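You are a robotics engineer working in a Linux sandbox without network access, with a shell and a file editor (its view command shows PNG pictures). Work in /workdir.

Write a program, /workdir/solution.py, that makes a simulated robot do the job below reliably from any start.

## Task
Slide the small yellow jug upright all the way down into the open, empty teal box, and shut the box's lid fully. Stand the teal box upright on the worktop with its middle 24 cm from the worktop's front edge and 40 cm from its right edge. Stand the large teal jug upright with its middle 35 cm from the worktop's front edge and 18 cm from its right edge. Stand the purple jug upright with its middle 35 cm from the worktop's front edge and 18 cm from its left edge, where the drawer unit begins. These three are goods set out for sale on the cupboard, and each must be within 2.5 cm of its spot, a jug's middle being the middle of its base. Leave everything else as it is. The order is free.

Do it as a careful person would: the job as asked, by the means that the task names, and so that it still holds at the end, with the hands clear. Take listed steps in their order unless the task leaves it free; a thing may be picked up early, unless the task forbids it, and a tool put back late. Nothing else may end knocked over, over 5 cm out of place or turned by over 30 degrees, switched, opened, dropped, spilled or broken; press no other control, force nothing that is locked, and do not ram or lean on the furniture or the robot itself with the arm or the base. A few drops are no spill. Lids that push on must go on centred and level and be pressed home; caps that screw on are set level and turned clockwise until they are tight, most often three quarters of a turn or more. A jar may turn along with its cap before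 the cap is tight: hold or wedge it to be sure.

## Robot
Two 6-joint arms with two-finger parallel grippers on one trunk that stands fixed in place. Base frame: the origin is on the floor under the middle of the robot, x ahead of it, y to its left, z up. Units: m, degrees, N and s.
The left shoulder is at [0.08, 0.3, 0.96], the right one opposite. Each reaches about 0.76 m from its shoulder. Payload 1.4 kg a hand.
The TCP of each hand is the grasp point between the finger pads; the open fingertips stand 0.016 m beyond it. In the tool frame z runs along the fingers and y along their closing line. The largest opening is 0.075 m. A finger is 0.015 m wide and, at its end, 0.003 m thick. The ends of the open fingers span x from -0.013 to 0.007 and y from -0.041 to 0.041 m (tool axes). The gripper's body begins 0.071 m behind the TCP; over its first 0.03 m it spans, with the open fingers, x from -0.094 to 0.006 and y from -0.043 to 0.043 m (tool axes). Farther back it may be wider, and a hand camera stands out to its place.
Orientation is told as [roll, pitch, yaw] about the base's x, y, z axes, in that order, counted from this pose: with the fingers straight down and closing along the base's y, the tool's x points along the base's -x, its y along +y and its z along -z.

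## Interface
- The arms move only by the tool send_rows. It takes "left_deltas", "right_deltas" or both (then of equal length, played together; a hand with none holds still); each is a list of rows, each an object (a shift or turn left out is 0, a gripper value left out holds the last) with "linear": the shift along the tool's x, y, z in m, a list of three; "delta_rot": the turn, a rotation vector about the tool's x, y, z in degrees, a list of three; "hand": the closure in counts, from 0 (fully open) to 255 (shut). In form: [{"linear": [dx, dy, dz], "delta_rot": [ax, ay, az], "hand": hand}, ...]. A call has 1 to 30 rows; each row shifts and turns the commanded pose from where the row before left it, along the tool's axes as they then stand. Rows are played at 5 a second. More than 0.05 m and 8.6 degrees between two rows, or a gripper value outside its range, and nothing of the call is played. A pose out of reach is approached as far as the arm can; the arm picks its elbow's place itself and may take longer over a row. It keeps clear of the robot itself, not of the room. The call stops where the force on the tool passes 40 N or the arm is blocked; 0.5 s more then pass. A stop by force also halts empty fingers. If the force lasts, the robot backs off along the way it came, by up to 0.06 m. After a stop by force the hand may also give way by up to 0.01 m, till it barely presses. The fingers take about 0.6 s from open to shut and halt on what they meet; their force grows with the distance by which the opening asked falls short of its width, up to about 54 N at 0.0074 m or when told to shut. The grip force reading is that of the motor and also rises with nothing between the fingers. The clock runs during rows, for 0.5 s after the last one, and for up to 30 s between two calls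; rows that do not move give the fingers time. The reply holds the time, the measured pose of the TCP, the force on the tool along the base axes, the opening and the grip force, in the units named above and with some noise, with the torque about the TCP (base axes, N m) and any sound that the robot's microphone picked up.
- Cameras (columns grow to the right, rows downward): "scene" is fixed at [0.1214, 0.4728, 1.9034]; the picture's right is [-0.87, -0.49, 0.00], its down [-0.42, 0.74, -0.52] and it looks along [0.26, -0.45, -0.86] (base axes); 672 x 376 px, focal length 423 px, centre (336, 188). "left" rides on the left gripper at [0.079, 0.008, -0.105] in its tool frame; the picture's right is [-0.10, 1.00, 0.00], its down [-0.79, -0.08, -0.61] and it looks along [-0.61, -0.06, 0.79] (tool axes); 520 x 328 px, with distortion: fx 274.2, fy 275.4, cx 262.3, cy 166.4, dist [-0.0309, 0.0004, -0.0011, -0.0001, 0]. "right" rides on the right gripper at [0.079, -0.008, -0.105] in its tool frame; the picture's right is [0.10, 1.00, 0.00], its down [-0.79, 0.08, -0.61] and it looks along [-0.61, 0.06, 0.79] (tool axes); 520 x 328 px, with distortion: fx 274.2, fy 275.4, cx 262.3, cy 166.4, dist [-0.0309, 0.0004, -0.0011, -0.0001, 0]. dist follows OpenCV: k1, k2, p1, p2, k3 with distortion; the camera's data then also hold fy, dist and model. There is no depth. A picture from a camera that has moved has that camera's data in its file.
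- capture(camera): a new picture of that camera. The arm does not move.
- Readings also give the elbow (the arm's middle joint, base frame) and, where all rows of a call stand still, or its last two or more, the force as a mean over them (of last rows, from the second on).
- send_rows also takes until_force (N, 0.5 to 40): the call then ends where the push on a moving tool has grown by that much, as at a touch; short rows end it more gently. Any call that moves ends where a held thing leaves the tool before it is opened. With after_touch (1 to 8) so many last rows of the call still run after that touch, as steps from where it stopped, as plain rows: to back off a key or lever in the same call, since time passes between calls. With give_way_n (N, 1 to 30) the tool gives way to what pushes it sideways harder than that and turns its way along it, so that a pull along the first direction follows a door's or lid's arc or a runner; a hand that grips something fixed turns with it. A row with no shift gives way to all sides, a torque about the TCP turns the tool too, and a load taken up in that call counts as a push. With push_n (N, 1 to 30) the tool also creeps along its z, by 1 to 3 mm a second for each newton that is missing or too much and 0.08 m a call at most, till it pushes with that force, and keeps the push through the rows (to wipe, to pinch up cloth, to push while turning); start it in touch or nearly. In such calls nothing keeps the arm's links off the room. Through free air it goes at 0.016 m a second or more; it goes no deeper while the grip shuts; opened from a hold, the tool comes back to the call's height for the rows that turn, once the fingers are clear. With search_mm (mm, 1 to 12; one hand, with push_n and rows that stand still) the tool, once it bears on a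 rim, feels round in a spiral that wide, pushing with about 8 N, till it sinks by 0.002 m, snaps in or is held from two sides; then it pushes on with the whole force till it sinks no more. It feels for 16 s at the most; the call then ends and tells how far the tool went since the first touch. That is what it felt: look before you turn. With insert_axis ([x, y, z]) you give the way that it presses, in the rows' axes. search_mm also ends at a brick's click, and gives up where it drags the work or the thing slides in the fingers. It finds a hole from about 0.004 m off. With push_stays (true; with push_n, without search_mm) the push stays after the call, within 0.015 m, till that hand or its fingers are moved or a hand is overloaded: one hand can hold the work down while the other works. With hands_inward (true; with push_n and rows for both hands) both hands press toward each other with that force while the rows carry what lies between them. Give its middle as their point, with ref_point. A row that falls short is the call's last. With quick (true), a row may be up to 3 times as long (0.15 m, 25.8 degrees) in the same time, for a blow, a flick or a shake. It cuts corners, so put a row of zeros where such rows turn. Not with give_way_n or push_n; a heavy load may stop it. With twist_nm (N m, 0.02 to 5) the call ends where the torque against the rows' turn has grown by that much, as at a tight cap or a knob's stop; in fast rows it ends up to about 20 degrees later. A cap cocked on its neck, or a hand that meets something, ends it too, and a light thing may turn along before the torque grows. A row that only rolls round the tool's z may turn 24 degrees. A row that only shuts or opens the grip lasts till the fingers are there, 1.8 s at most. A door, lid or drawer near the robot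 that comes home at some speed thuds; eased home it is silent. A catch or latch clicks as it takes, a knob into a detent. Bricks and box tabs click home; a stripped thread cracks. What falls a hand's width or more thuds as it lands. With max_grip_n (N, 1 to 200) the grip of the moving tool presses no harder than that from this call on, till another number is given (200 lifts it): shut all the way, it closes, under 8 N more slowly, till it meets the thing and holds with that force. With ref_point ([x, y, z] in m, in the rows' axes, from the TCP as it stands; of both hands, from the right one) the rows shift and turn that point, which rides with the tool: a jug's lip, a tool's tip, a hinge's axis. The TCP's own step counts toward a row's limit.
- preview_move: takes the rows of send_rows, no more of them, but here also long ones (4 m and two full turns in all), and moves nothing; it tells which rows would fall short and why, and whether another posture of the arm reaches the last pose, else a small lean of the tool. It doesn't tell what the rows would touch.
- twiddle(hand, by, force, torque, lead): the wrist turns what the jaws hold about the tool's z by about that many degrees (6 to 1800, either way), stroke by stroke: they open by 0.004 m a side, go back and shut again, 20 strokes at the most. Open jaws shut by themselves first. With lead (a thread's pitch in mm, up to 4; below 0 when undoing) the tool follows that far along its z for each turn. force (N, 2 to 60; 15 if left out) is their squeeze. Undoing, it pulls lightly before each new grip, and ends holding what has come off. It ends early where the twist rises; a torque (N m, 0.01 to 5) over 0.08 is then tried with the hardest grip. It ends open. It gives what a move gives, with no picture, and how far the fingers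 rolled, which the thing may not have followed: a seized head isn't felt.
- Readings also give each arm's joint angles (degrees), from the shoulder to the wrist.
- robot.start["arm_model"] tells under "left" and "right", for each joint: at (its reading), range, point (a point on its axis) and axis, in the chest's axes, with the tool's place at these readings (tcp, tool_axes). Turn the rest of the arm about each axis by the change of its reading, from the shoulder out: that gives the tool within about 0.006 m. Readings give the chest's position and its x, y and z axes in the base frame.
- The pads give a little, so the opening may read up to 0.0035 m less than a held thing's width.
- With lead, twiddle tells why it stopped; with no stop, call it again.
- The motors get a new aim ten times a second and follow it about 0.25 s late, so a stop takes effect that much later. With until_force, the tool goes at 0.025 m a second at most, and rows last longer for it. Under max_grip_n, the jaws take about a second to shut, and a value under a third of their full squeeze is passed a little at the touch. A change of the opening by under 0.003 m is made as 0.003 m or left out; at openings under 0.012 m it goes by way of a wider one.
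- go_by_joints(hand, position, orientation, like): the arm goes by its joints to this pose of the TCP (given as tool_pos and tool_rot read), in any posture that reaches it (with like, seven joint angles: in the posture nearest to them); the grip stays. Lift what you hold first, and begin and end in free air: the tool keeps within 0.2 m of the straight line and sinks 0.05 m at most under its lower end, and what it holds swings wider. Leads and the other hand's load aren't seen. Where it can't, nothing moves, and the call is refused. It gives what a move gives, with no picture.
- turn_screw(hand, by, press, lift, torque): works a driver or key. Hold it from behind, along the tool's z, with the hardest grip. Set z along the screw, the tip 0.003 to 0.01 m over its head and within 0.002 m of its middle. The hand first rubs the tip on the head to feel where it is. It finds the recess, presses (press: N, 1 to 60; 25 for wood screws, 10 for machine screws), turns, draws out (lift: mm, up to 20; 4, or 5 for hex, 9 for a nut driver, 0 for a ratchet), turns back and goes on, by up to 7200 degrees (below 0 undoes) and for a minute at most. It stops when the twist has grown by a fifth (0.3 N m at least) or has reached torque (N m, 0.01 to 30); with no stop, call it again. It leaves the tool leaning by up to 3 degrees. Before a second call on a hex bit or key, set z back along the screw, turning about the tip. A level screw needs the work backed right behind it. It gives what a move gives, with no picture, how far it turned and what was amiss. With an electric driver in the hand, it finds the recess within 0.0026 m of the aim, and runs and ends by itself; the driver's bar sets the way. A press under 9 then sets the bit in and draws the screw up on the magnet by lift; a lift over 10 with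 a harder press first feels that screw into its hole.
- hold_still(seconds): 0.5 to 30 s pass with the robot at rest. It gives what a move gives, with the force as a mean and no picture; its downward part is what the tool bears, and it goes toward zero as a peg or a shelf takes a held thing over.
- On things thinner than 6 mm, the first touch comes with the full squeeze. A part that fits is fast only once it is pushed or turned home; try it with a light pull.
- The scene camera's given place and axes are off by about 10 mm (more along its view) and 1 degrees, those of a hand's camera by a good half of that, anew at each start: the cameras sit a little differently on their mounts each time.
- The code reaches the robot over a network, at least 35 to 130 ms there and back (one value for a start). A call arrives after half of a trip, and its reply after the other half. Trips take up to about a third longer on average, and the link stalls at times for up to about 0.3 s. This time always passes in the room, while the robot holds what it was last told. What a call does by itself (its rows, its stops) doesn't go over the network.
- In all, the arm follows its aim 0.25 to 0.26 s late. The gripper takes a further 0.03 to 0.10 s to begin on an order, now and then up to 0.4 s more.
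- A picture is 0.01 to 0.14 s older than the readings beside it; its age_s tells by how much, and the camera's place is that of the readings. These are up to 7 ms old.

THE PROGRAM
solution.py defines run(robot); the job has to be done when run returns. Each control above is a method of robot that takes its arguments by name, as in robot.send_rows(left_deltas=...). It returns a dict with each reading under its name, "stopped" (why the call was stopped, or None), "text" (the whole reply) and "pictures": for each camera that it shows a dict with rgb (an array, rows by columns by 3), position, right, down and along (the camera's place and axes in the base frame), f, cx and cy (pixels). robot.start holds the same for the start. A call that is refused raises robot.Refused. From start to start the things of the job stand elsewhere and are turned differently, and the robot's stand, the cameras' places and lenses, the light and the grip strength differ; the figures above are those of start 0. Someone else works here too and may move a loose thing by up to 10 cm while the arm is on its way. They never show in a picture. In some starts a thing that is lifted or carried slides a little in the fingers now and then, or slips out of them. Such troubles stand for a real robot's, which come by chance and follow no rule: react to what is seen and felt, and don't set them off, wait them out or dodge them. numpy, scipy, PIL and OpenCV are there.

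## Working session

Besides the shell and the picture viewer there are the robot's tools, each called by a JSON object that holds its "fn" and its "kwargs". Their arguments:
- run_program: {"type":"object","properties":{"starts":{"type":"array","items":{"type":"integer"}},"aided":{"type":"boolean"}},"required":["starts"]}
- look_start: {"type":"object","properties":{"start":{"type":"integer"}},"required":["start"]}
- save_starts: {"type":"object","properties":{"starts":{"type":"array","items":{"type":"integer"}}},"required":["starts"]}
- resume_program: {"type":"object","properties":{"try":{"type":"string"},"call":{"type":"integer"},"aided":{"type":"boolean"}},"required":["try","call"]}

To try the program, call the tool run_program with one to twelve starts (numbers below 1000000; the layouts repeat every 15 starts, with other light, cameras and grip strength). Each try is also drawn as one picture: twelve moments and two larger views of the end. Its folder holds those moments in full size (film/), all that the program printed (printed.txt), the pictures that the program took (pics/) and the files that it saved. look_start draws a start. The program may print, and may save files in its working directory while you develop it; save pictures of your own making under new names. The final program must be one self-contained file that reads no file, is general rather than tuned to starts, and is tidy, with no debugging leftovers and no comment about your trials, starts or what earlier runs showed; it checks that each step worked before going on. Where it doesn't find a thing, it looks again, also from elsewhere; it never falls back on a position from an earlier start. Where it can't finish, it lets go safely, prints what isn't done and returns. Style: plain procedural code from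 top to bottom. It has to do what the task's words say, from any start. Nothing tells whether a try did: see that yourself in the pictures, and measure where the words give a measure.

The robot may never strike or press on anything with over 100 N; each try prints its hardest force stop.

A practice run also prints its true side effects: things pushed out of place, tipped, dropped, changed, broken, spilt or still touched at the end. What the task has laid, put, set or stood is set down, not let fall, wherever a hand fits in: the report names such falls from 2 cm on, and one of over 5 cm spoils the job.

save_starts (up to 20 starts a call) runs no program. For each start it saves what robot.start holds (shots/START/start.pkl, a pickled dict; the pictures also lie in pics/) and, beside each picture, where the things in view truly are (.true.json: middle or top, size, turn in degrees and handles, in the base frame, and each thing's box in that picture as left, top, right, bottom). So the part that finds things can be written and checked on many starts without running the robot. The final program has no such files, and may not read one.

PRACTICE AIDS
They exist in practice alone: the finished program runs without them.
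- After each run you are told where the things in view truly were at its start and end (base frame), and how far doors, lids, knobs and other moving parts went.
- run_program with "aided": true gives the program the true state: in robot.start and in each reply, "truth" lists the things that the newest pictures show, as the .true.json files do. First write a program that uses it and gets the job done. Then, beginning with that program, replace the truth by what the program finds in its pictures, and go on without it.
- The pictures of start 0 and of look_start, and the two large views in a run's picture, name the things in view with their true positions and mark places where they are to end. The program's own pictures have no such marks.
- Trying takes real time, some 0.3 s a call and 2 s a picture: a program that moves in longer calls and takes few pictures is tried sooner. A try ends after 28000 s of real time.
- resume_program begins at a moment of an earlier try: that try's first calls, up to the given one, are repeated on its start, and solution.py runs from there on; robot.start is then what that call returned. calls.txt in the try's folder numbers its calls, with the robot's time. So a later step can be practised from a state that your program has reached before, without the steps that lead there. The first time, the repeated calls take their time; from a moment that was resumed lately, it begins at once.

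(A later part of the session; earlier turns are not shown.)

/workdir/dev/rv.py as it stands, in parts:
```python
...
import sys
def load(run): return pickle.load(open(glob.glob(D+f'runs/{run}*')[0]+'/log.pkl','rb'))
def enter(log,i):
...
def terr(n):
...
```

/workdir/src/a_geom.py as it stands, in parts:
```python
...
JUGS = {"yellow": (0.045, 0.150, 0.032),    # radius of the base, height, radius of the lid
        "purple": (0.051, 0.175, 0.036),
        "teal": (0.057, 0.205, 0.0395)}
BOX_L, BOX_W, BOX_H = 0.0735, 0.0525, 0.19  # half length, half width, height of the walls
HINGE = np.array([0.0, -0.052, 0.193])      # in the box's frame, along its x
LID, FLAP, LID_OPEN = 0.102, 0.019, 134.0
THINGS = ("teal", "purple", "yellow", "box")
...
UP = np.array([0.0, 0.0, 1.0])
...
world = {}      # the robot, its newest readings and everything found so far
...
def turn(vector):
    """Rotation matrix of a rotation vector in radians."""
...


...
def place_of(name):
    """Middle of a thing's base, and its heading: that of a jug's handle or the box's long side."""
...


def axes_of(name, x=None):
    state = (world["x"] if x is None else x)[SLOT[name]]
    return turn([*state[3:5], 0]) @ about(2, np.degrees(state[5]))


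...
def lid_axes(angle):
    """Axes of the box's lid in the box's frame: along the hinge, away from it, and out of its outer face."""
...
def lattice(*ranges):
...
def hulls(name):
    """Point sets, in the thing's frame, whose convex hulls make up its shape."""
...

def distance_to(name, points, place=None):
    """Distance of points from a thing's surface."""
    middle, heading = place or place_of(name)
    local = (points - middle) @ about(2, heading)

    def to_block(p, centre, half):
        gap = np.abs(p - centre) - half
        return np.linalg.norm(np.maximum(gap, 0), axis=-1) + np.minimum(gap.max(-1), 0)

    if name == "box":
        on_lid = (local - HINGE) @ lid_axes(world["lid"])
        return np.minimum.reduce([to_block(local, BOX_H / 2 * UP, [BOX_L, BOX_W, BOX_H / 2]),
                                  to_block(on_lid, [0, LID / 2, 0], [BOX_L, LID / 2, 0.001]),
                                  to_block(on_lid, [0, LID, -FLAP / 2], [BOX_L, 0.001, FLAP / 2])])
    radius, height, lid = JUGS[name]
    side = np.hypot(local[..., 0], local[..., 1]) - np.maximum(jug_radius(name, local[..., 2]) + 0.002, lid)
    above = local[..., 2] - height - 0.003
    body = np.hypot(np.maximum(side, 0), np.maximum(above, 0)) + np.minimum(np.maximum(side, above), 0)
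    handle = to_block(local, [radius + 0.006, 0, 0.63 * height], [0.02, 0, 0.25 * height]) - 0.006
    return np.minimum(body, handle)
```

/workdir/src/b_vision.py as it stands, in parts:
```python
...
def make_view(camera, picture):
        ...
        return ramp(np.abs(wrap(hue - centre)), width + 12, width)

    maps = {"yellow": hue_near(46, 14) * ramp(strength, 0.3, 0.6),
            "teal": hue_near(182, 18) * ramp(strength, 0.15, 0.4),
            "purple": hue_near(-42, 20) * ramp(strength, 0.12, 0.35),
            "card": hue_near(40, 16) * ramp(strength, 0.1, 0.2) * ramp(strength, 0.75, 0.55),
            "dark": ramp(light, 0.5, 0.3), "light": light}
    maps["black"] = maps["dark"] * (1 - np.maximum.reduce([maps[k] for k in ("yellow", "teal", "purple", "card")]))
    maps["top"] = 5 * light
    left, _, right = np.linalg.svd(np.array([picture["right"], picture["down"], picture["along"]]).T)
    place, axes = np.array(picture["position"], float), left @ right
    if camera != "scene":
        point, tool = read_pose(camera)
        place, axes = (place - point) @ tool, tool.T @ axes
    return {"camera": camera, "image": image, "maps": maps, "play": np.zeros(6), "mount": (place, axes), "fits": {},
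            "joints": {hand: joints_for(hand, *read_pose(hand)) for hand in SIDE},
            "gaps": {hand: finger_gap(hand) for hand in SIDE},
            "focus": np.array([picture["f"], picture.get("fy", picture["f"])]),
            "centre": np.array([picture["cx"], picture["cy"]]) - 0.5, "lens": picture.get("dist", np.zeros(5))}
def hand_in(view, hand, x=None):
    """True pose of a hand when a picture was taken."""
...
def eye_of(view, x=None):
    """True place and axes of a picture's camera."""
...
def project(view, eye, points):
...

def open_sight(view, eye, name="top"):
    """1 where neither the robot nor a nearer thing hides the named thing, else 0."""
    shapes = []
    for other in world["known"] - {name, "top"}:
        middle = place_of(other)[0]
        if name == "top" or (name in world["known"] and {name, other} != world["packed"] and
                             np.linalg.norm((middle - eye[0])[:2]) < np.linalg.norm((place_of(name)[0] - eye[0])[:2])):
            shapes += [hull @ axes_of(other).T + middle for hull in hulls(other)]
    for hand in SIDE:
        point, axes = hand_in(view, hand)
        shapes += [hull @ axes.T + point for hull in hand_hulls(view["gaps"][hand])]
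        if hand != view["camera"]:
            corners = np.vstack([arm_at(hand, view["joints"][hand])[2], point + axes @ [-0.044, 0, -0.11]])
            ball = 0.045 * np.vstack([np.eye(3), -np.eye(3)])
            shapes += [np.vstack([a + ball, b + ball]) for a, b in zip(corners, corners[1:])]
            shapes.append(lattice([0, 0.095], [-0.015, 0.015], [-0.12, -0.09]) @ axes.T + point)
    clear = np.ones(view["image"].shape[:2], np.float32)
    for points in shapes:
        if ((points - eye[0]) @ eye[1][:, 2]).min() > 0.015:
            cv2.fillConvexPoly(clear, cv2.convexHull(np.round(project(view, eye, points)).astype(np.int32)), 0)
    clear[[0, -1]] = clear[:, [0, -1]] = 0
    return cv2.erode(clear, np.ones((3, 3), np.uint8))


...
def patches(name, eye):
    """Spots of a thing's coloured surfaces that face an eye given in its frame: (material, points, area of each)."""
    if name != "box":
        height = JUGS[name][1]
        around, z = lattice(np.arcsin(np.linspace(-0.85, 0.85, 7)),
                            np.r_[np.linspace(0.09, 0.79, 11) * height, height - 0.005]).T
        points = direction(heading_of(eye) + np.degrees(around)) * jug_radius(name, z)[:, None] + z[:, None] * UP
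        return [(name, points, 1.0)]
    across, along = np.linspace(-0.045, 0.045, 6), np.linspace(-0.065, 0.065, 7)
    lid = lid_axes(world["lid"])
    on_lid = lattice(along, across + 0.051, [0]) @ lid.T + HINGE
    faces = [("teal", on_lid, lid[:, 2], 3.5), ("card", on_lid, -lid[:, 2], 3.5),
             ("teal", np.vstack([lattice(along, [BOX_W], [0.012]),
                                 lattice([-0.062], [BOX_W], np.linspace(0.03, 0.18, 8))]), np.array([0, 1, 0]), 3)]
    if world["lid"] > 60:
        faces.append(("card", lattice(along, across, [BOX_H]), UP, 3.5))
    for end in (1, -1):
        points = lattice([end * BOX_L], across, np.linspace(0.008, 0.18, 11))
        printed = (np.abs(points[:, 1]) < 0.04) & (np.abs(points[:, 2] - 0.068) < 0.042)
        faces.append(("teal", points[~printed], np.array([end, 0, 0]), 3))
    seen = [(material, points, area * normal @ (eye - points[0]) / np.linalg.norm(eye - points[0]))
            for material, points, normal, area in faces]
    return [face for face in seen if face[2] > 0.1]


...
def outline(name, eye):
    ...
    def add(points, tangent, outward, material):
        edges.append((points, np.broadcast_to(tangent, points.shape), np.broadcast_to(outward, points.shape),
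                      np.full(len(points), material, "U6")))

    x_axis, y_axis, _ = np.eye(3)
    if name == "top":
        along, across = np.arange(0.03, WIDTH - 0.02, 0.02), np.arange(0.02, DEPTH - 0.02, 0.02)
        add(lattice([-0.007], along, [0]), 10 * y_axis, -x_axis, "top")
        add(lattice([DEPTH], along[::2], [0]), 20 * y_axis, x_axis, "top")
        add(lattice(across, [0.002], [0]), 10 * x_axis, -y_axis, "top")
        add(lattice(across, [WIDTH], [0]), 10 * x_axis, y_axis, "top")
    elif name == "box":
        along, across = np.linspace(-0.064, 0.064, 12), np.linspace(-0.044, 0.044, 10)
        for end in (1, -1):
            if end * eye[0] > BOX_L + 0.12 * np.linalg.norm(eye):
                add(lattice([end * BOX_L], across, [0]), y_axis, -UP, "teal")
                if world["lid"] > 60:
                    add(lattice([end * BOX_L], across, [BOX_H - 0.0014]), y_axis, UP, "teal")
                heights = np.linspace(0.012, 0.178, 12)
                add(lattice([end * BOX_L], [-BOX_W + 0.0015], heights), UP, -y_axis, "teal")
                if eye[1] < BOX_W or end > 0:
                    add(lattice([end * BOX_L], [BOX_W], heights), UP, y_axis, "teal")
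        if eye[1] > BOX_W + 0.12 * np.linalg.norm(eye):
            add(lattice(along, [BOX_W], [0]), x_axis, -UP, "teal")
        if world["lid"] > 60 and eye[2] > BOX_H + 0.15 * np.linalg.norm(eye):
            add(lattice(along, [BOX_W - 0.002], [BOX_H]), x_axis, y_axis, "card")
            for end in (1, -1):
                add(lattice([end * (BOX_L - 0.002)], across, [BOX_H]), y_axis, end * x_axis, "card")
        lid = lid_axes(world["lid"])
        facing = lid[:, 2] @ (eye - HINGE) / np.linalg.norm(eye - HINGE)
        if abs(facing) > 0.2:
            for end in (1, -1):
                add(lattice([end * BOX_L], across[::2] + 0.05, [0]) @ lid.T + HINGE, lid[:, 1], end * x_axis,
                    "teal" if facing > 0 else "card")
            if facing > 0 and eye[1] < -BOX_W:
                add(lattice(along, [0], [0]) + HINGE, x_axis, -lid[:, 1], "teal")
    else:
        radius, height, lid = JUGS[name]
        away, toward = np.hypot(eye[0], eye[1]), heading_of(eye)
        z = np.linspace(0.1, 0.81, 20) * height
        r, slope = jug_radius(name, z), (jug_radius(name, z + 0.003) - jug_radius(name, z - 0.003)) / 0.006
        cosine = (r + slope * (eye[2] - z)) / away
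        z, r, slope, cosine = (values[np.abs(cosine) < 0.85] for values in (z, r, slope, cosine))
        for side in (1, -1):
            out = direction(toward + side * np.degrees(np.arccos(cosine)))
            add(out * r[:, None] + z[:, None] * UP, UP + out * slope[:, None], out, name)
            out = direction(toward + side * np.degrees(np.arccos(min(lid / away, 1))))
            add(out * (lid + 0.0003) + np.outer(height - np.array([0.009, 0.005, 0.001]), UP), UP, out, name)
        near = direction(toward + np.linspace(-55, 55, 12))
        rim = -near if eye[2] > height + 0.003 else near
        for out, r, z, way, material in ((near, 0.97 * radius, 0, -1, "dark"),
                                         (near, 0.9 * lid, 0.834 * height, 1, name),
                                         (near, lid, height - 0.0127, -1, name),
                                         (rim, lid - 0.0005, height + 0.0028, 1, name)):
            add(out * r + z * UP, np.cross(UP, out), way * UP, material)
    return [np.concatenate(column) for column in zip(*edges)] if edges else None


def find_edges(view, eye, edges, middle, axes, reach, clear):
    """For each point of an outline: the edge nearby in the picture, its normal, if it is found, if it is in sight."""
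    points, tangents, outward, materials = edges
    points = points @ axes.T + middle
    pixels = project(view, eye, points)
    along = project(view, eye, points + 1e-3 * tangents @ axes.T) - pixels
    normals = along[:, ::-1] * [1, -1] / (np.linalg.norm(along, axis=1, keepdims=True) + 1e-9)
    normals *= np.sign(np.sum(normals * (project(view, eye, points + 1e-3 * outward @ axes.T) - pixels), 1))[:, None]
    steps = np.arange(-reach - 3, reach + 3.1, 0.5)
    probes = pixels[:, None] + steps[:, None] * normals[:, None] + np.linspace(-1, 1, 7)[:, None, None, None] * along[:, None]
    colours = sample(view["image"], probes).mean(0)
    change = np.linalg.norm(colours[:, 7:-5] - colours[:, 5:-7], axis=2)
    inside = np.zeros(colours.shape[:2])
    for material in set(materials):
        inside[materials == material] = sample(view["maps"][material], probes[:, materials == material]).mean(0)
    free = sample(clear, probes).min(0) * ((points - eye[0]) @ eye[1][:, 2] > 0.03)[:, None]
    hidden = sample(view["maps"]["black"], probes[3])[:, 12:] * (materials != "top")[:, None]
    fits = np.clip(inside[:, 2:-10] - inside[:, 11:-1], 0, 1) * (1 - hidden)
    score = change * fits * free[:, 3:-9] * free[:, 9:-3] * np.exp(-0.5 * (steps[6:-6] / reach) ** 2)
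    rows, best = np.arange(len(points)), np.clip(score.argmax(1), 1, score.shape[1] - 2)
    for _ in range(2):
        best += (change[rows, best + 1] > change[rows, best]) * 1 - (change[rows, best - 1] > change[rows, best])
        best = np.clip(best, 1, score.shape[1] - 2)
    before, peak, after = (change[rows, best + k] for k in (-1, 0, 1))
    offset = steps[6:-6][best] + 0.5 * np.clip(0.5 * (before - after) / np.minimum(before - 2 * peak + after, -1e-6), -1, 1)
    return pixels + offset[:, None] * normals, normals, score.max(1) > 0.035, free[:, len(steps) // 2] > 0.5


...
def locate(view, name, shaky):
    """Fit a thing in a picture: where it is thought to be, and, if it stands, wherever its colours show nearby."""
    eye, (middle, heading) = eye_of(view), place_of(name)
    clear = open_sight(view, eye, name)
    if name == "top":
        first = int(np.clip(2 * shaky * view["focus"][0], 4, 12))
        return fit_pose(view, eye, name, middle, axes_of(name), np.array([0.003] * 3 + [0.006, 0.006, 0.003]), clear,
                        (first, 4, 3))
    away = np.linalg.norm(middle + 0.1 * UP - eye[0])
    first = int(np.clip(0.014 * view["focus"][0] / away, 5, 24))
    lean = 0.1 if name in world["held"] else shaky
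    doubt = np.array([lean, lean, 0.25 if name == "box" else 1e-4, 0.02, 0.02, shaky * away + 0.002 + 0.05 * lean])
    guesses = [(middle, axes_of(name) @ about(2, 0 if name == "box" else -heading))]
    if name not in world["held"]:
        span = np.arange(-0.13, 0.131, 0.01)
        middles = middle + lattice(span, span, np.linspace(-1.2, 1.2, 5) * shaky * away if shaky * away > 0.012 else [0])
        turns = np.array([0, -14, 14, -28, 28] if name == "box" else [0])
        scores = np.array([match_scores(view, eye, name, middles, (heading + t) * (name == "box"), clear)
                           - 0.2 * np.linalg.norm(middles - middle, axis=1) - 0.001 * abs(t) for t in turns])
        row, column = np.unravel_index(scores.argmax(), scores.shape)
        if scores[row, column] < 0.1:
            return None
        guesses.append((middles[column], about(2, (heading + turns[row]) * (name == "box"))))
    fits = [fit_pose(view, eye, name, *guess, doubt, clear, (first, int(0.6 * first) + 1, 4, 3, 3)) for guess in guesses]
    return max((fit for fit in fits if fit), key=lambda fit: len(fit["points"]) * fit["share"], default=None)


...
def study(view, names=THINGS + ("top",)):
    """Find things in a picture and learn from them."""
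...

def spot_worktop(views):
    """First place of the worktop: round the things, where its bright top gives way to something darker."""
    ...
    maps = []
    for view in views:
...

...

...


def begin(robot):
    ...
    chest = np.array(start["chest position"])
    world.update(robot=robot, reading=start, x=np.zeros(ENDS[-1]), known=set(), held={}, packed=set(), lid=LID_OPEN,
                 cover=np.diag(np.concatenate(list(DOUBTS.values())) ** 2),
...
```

```bash
cd /workdir && cp -r src src_v1 && python3 - <<'E'
import re
def sub(path,a,b,n=1):
    s=open(path).read();assert s.count(a)>=1,(path,a);open(path,'w').write(s.replace(a,b) if n==0 else s.replace(a,b,n))
V='src/b_vision.py'
sub(V,'''    maps["top"] = 5 * light
''','''    maps["top"] = 5 * light
    maps.update({name + " lid": np.maximum(maps[name], maps["dark"]) for name in JUGS})
''')
sub(V,'''def open_sight(view, eye, name="top"):
    """1 where neither the robot nor a nearer thing hides the named thing, else 0."""
    shapes = []
    for other in world["known"] - {name, "top"}:
        middle = place_of(other)[0]
        if name == "top" or (name in world["known"] and {name, other} != world["packed"] and
                             np.linalg.norm((middle - eye[0])[:2]) < np.linalg.norm((place_of(name)[0] - eye[0])[:2])):
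            shapes += [hull @ axes_of(other).T + middle for hull in hulls(other)]
''','''def open_sight(view, eye, name="top", behind_too=False):
    """1 where neither the robot nor a nearer thing hides the named thing, else 0."""
    shapes = [hull @ axes_of(other).T + place_of(other)[0] for other in others(name) for hull in hulls(other)]
    if name != "top" and not behind_too:
        away = np.linalg.norm(place_of(name)[0] + 0.09 * UP - eye[0]) * (name in world["known"])
        shapes = [points for points in shapes if np.linalg.norm((points.min(0) + points.max(0)) / 2 - eye[0]) < away]
''')
sub(V,'np.full(len(points), material, "U6")','np.full(len(points), material, "U10")')
sub(V,'''        along, across = np.linspace(-0.064, 0.064, 12), np.linspace(-0.044, 0.044, 10)
        for end in (1, -1):
            if end * eye[0] > BOX_L + 0.12 * np.linalg.norm(eye):
                add(lattice([end * BOX_L], across, [0]), y_axis, -UP, "teal")
                if world["lid"] > 60:
                    add(lattice([end * BOX_L], across, [BOX_H - 0.0014]), y_axis, UP, "teal")
                heights = np.linspace(0.012, 0.178, 12)
                add(lattice([end * BOX_L], [-BOX_W + 0.0015], heights), UP, -y_axis, "teal")
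                if eye[1] < BOX_W or end > 0:
                    add(lattice([end * BOX_L], [BOX_W], heights), UP, y_axis, "teal")
        if eye[1] > BOX_W + 0.12 * np.linalg.norm(eye):
            add(lattice(along, [BOX_W], [0]), x_axis, -UP, "teal")
''','''        along, across = np.linspace(-0.064, 0.064, 12), np.linspace(-0.044, 0.044, 10)
        heights, away = np.linspace(0.012, 0.182, 14), np.linalg.norm(eye)
        for end in (1, -1):
            if end * eye[0] > BOX_L + 0.12 * away:
                add(lattice([end * BOX_L], across, [0]), y_axis, -UP, "teal")
                if world["lid"] > 60:
                    add(lattice([end * BOX_L], across, [BOX_H - 0.0014]), y_axis, UP, "teal")
                add(lattice([end * BOX_L], [-BOX_W + 0.0015], heights), UP, -y_axis, "teal")
                if eye[1] < BOX_W or end > 0:
                    add(lattice([end * BOX_L], [BOX_W - 0.0005], heights), UP, y_axis, "teal")
        if -eye[0] > BOX_L + 0.3 * away:                        # the white panel printed on the near end
            add(lattice([-BOX_L], across[2:-2], [0.111]), y_axis, -UP, "teal")
            for side in (1, -1):
                add(lattice([-BOX_L], [side * 0.036], heights[3:8]), UP, -side * y_axis, "teal")
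        if eye[1] > BOX_W + 0.12 * away:                        # the left side, with its teal foot and band
            add(lattice(along, [BOX_W], [0]), x_axis, -UP, "teal")
            add(lattice([-0.048], [BOX_W], heights[3:]), UP, x_axis, "teal")
        if abs(eye[1]) > BOX_W + 0.2 * away and eye[0] < BOX_L:
            add(lattice([BOX_L], [np.sign(eye[1]) * BOX_W], heights[3::2]), UP, x_axis, "any")
''')
sub(V,'''        if world["lid"] > 60 and eye[2] > BOX_H + 0.15 * np.linalg.norm(eye):''','''        if world["lid"] > 60 and eye[2] > BOX_H + 0.15 * away:''')
sub(V,'''            for end in (1, -1):
                add(lattice([end * BOX_L], across[::2] + 0.05, [0]) @ lid.T + HINGE, lid[:, 1], end * x_axis,
''','''            for end in (1, -1) if abs(eye[0]) < 0.4 * away else ():
                add(lattice([end * BOX_L], across[::2] + 0.05, [0]) @ lid.T + HINGE, lid[:, 1], end * x_axis,
''')
sub(V,'''np.outer(height - np.array([0.009, 0.005, 0.001]), UP), UP, out, name)''','''np.outer(height - np.array([0.009, 0.005, 0.001]), UP), UP, out, name + " lid")''')
sub(V,'''(near, lid, height - 0.0127, -1, name),''','''(near, lid, height - 0.0127, -1, name + " lid"),''')
sub(V,'''(rim, lid - 0.0005, height + 0.0028, 1, name)):''','''(rim, lid - 0.0005, height + 0.0028, 1, name + " lid")):''')
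sub(V,'''    for material in set(materials):
''','''    for material in set(materials) - {"any"}:
''')
sub(V,'''    fits = np.clip(inside[:, 2:-10] - inside[:, 11:-1], 0, 1) * (1 - hidden)
''','''    fits = np.clip(inside[:, 2:-10] - inside[:, 11:-1] + 0.5 * (materials == "any")[:, None], 0, 1) * (1 - hidden)
''')
sub(V,'''    if name not in world["held"]:
        span''','''    if name in world["held"]:
        point, tool = hand_in(view, world["held"][name][0])
        for swing in (turn(np.radians(degrees) * tool[:, 1]) for degrees in (-18, -9, 9, 18)):
            guesses.append((point + swing @ (middle - point), swing @ guesses[0][1]))
    else:
        span''')
sub(V,'''held={}, packed=set(), lid=LID_OPEN,''','''held={}, lid=LID_OPEN,''')
G='src/a_geom.py'
sub(G,'''def axes_of(name''','''def others(*names):
    return [name for name in THINGS if name in world["known"] and name not in names]


def axes_of(name''')
sub(G,'''def distance_to(name, points, place=None):
    """Distance of points from a thing's surface."""
    middle, heading = place or place_of(name)
''','''def distance_to(name, points):
    """Distance of points from a thing's surface."""
    middle, heading = place_of(name)
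''')
E
cd dev; python3 rv.py 010 30 33 28 34 22 23; python3 rv.py 012 0 1 2 22 23 24 > /tmp/o; cat /tmp/o;  python3 rv.py 010 30 33 28 22 >/dev/null
```

```text
30 right {'teal': (51, np.float64(0.85)), 'yellow': (32, np.float64(0.56))} te:[ 1.8  1.8 -0. ] 1.6 pu:[-2.   3.8  0.1] 0.0 ye:[ 0.1 -1.   0. ] 1.2 bo:[-2. -3. -0.] 4.6
33 right {'teal': (26, np.float64(0.76)), 'yellow': (36, np.float64(0.72))} te:[ 1.7  1.6 -0. ] 1.6 pu:[-2.   3.8  0.1] 0.0 ye:[ 0.3 -0.7  0.8] 2.5 bo:[-1.9 -2.4 -0. ] 4.2
28 left {'teal': (35, np.float64(0.67)), 'yellow': (38, np.float64(0.76)), 'box': (50, np.float64(0.74)), 'top': (15, np.float64(0.94))} te:[ 1.5  1.9 -0. ] 1.6 pu:[-2.2  4.   0.1] 0.0 ye:[ 0.5 -3.7  0. ] 1.2 bo:[-1.4 -1.3 -0. ] 1.5
34 left {'teal': (40, np.float64(0.77)), 'yellow': (22, np.float64(0.88)), 'box': (52, np.float64(0.76)), 'top': (19, np.float64(1.0))} te:[ 1.9  1.2 -0. ] 1.6 pu:[-1.8  3.6  0.1] 0.0 ye:[ 4.2 -0.3  7.6] 2.4 bo:[-1.1 -1.3 -0. ] 2.2
22 left {} te:[ 1.9  2.3 -0. ] 1.6 pu:[-1.8  4.1  0.1] 0.0 ye:[ 0.2 -0.6  0. ] 1.2 bo:[-0.9  3.1 -0.2] 1.3
23 left {} te:[ 1.9  2.3 -0. ] 1.6 pu:[-1.8  4.1  0.1] 0.0 ye:[ 0.2 -0.6  0. ] 1.2 bo:[-0.9  3.1 -0.2] 1.3
0 right {'teal': (45, np.float64(0.79)), 'purple': (31, np.float64(0.84)), 'box': (40, np.float64(0.77)), 'top': (19, np.float64(1.0))} te:[ 1.5  0.3 -0. ] 1.6 pu:[-0.4  3.3  0.1] 0.0 ye:[ 0.  0. -3.] 0.0 bo:[0.6 1.3 0.1] 0.3
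1 left {'teal': (33, np.float64(0.75)), 'box': (80, np.float64(0.72)), 'top': (42, np.float64(1.0))} te:[ 2.2  0.3 -0.1] 1.6 pu:[-0.6  3.3  0.1] 0.0 ye:[ 0.  0. -3.] 0.0 bo:[0.5 1.2 0.1] 0.4
2 scene {'teal': (35, np.float64(0.78)), 'purple': (75, np.float64(0.8)), 'box': (91, np.float64(0.87)), 'top': (74, np.float64(1.0))} te:[ 2.1  0.3 -0. ] 1.6 pu:[-0.5  3.4  0.1] 0.0 ye:[ 0.  0. -3.] 0.0 bo:[0.7 1.4 0.1] 0.7
22 right {'teal': (64, np.float64(0.83)), 'purple': (42, np.float64(0.86)), 'box': (38, np.float64(0.56)), 'top': (24, np.float64(1.0))} te:[ 2.7  0.9 -0.1] 1.6 pu:[-0.9  3.6  0.1] 0.0  bo:[0.8 0.7 0. ] -0.4
23 left {'teal': (28, np.float64(0.72)), 'box': (61, np.float64(0.55)), 'top': (42, np.float64(1.0))} te:[ 3.1  0.5 -0.1] 1.6 pu:[-0.6  3.   0.1] 0.0  bo:[0.2 1.6 0.1] -0.2
24 scene {'teal': (38, np.float64(0.83)), 'purple': (74, np.float64(0.79)), 'top': (74, np.float64(1.03))} te:[ 2.7  0.4 -0.1] 1.6 pu:[-0.6  3.2  0.1] 0.0  bo:[0.4 1.7 0.1] -0.5
```

View /workdir/z.png

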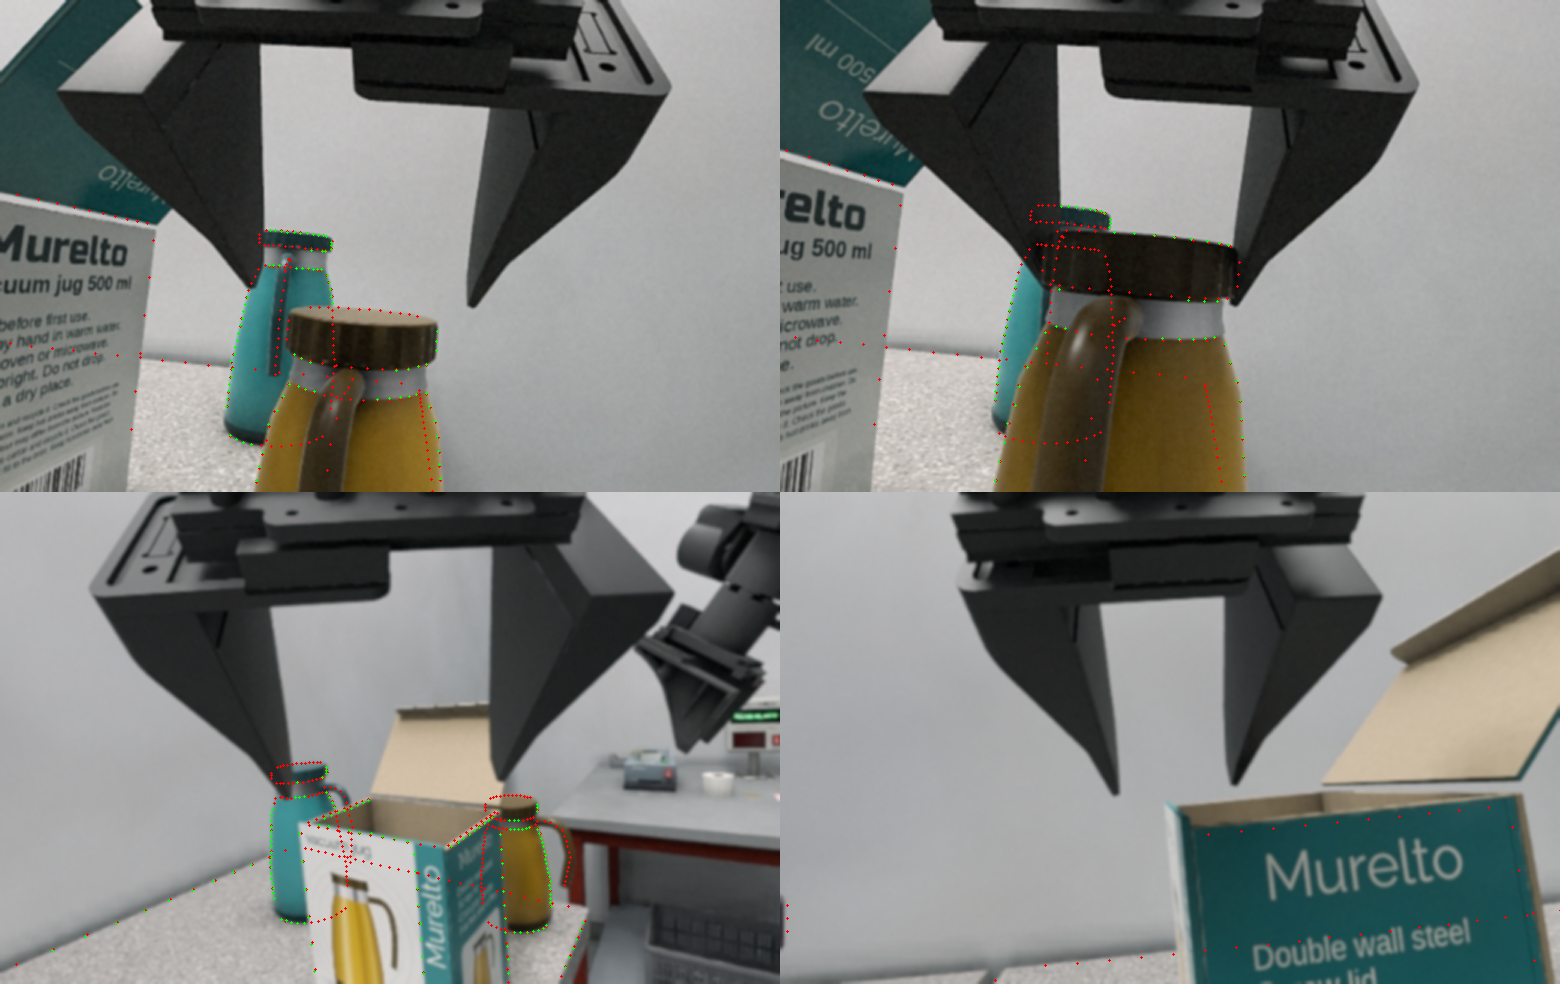

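```bash
cd /workdir && python3 - <<'E'
def sub(path,a,b,n=1):
    s=open(path).read();assert s.count(a)>=1,(path,a);open(path,'w').write(s.replace(a,b) if n==0 else s.replace(a,b,n))
V='src/b_vision.py'
sub(V,'''        along, across = np.linspace(-0.064, 0.064, 12), np.linspace(-0.044, 0.044, 10)
        heights, away = np.linspace(0.012, 0.182, 14), np.linalg.norm(eye)
''','''        away, dense = np.linalg.norm(eye), 2 if np.hypot(eye[0], eye[1]) < 0.25 else 1
        along, across = np.linspace(-0.064, 0.064, 12), np.linspace(-0.044, 0.044, 10 * dense)
        heights = np.linspace(0.012, 0.182, 14 * dense)
''')
sub(V,'''                if eye[1] < BOX_W or end > 0:
                    add(lattice([end * BOX_L], [BOX_W - 0.0005], heights), UP, y_axis, "teal")''','''                if eye[1] < BOX_W + 0.05 * away or end > 0:
                    add(lattice([end * BOX_L], [BOX_W - 0.001], heights), UP, y_axis, "teal")''')
sub(V,'''across[2:-2], [0.111])''','''0.6 * across[::2], [0.111])''')
sub(V,'''heights[3:8]), UP, -side''','''np.linspace(0.045, 0.1, 5)), UP, -side''')
sub(V,'''heights[3:]), UP, x_axis, "teal")''','''heights[3 * dense:]), UP, x_axis, "teal")''')
sub(V,'''heights[3::2]), UP, x_axis, "any")''','''np.linspace(0.05, 0.18, 6)), UP, x_axis, "any")''')
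sub(V,'''across[::2] + 0.05, [0])''','''np.linspace(0.01, 0.09, 5), [0])''')
sub(V,'''def spot_worktop(views):''','''def find_lid(views):
    """Turn the estimate of the box's lid to the angle that the pictures show; tells whether they show it."""
    angles = np.r_[0:12:1.5, 12:171:3]
    total, middle, axes = np.zeros(len(angles)), place_of("box")[0], axes_of("box")
    corners = np.array([[-1, -1, 0], [1, -1, 0], [1, 1, 0], [-1, 1, 0]])
    for view in views:
        eye = eye_of(view)
        clear = open_sight(view, eye, "box", behind_too=True)
        weight = clear * (np.linalg.norm(middle + HINGE - eye[0]) / view["focus"][0]) ** 2 / (2 * BOX_L * LID)

        def area(points):
            pixels = np.round(8 * project(view, eye, points @ axes.T + middle)).astype(np.int32)
            return cv2.fillConvexPoly(np.zeros(clear.shape, np.uint8), pixels, 1, shift=3) > 0

        mouth = area(corners * [BOX_L, BOX_W, 0] + BOX_H * UP)
        votes = {material: (view["maps"][material] - 0.5) * weight for material in ("teal", "card")}
        for k, lid in enumerate(lid_axes(angles)):
            cover = area((corners * [BOX_L, LID / 2, 0] + [0, LID / 2, 0]) @ lid.T + HINGE)
            outer = lid[:, 2] @ ((eye[0] - middle) @ axes - HINGE) > 0
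            total[k] += votes["teal" if outer else "card"][cover].sum() - votes["teal"][mouth & ~cover].sum()
    shown = total.max() - np.median(total) > 0.05
    if shown:
        world["lid"] = angles[total.argmax()]
    return shown


def spot_worktop(views):''')
E
cat > dev/lid.py <<'E'
from rv import *
log=load('012')
for i in range(len(log)):
    v=enter(log,i);t=world['truth']['lid'];world['known'].discard('yellow');world['lid']=t
    study(v);world['lid']=-1;s=find_lid([v]);print(i,v['camera'],t,world['lid'],s,'box' in v['fits'],end=' | ')
print()
log=load('010')
for i in (0,1,2,3,4,5,6,10,17,22,28,29,30):
    v=enter(log,i)
    if 'box' not in world['known']: continue
    t=world['truth']['lid']
    study(v);world['lid']=-1;s=find_lid([v]);print(i,v['camera'],t,world['lid'],s,'box' in v['fits'],terr('box'),end=' | ')
E
cd dev; python3 lid.py
```

```text
0 right 134.4 132.0 True True | 1 left 134.4 129.0 True True | 2 scene 134.4 135.0 True True | 3 scene 130.9 132.0 True True | 4 scene 125.6 126.0 True True | 5 scene 104.8 -1 False True | 6 left 104.8 105.0 True True | 7 scene 84.8 72.0 True True | 8 left 84.8 87.0 True True | 9 scene 51.4 51.0 True True | 10 left 51.4 39.0 True True | 11 scene 33.6 36.0 True True | 12 left 33.6 -1 False True | 13 scene 12.5 15.0 True True | 14 left 12.5 12.0 True True | 15 scene 7.8 10.5 True True | 16 scene 7.7 10.5 True True | 17 scene 3.5 6.0 True True | 18 scene -0.0 1.5 True True | 19 scene -0.0 1.5 True True | 20 scene -0.0 1.5 True True | 21 scene -0.0 0.0 True True | 22 right -0.0 0.0 True True | 23 left -0.0 0.0 True True | 24 scene -0.0 0.0 True True | 25 scene -0.0 0.0 True True | 
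10 scene 133.6 123.0 True True bo:[-1.8  2.9 -0.2] 0.5 | 17 scene 133.6 120.0 True True bo:[-0.4  3.3 -0.2] 1.0 | 22 left 133.6 123.0 True True bo:[-1.2  3.2 -0.2] 1.1 | 28 left 127.3 123.0 True True bo:[-1.6 -1.2 -0. ] 1.5 | 29 scene 127.3 156.0 True True bo:[-1.4 -1.8 -0. ] 4.0 | 30 right 127.3 -1 False False bo:[-2. -3. -0.] 4.6 | 
```

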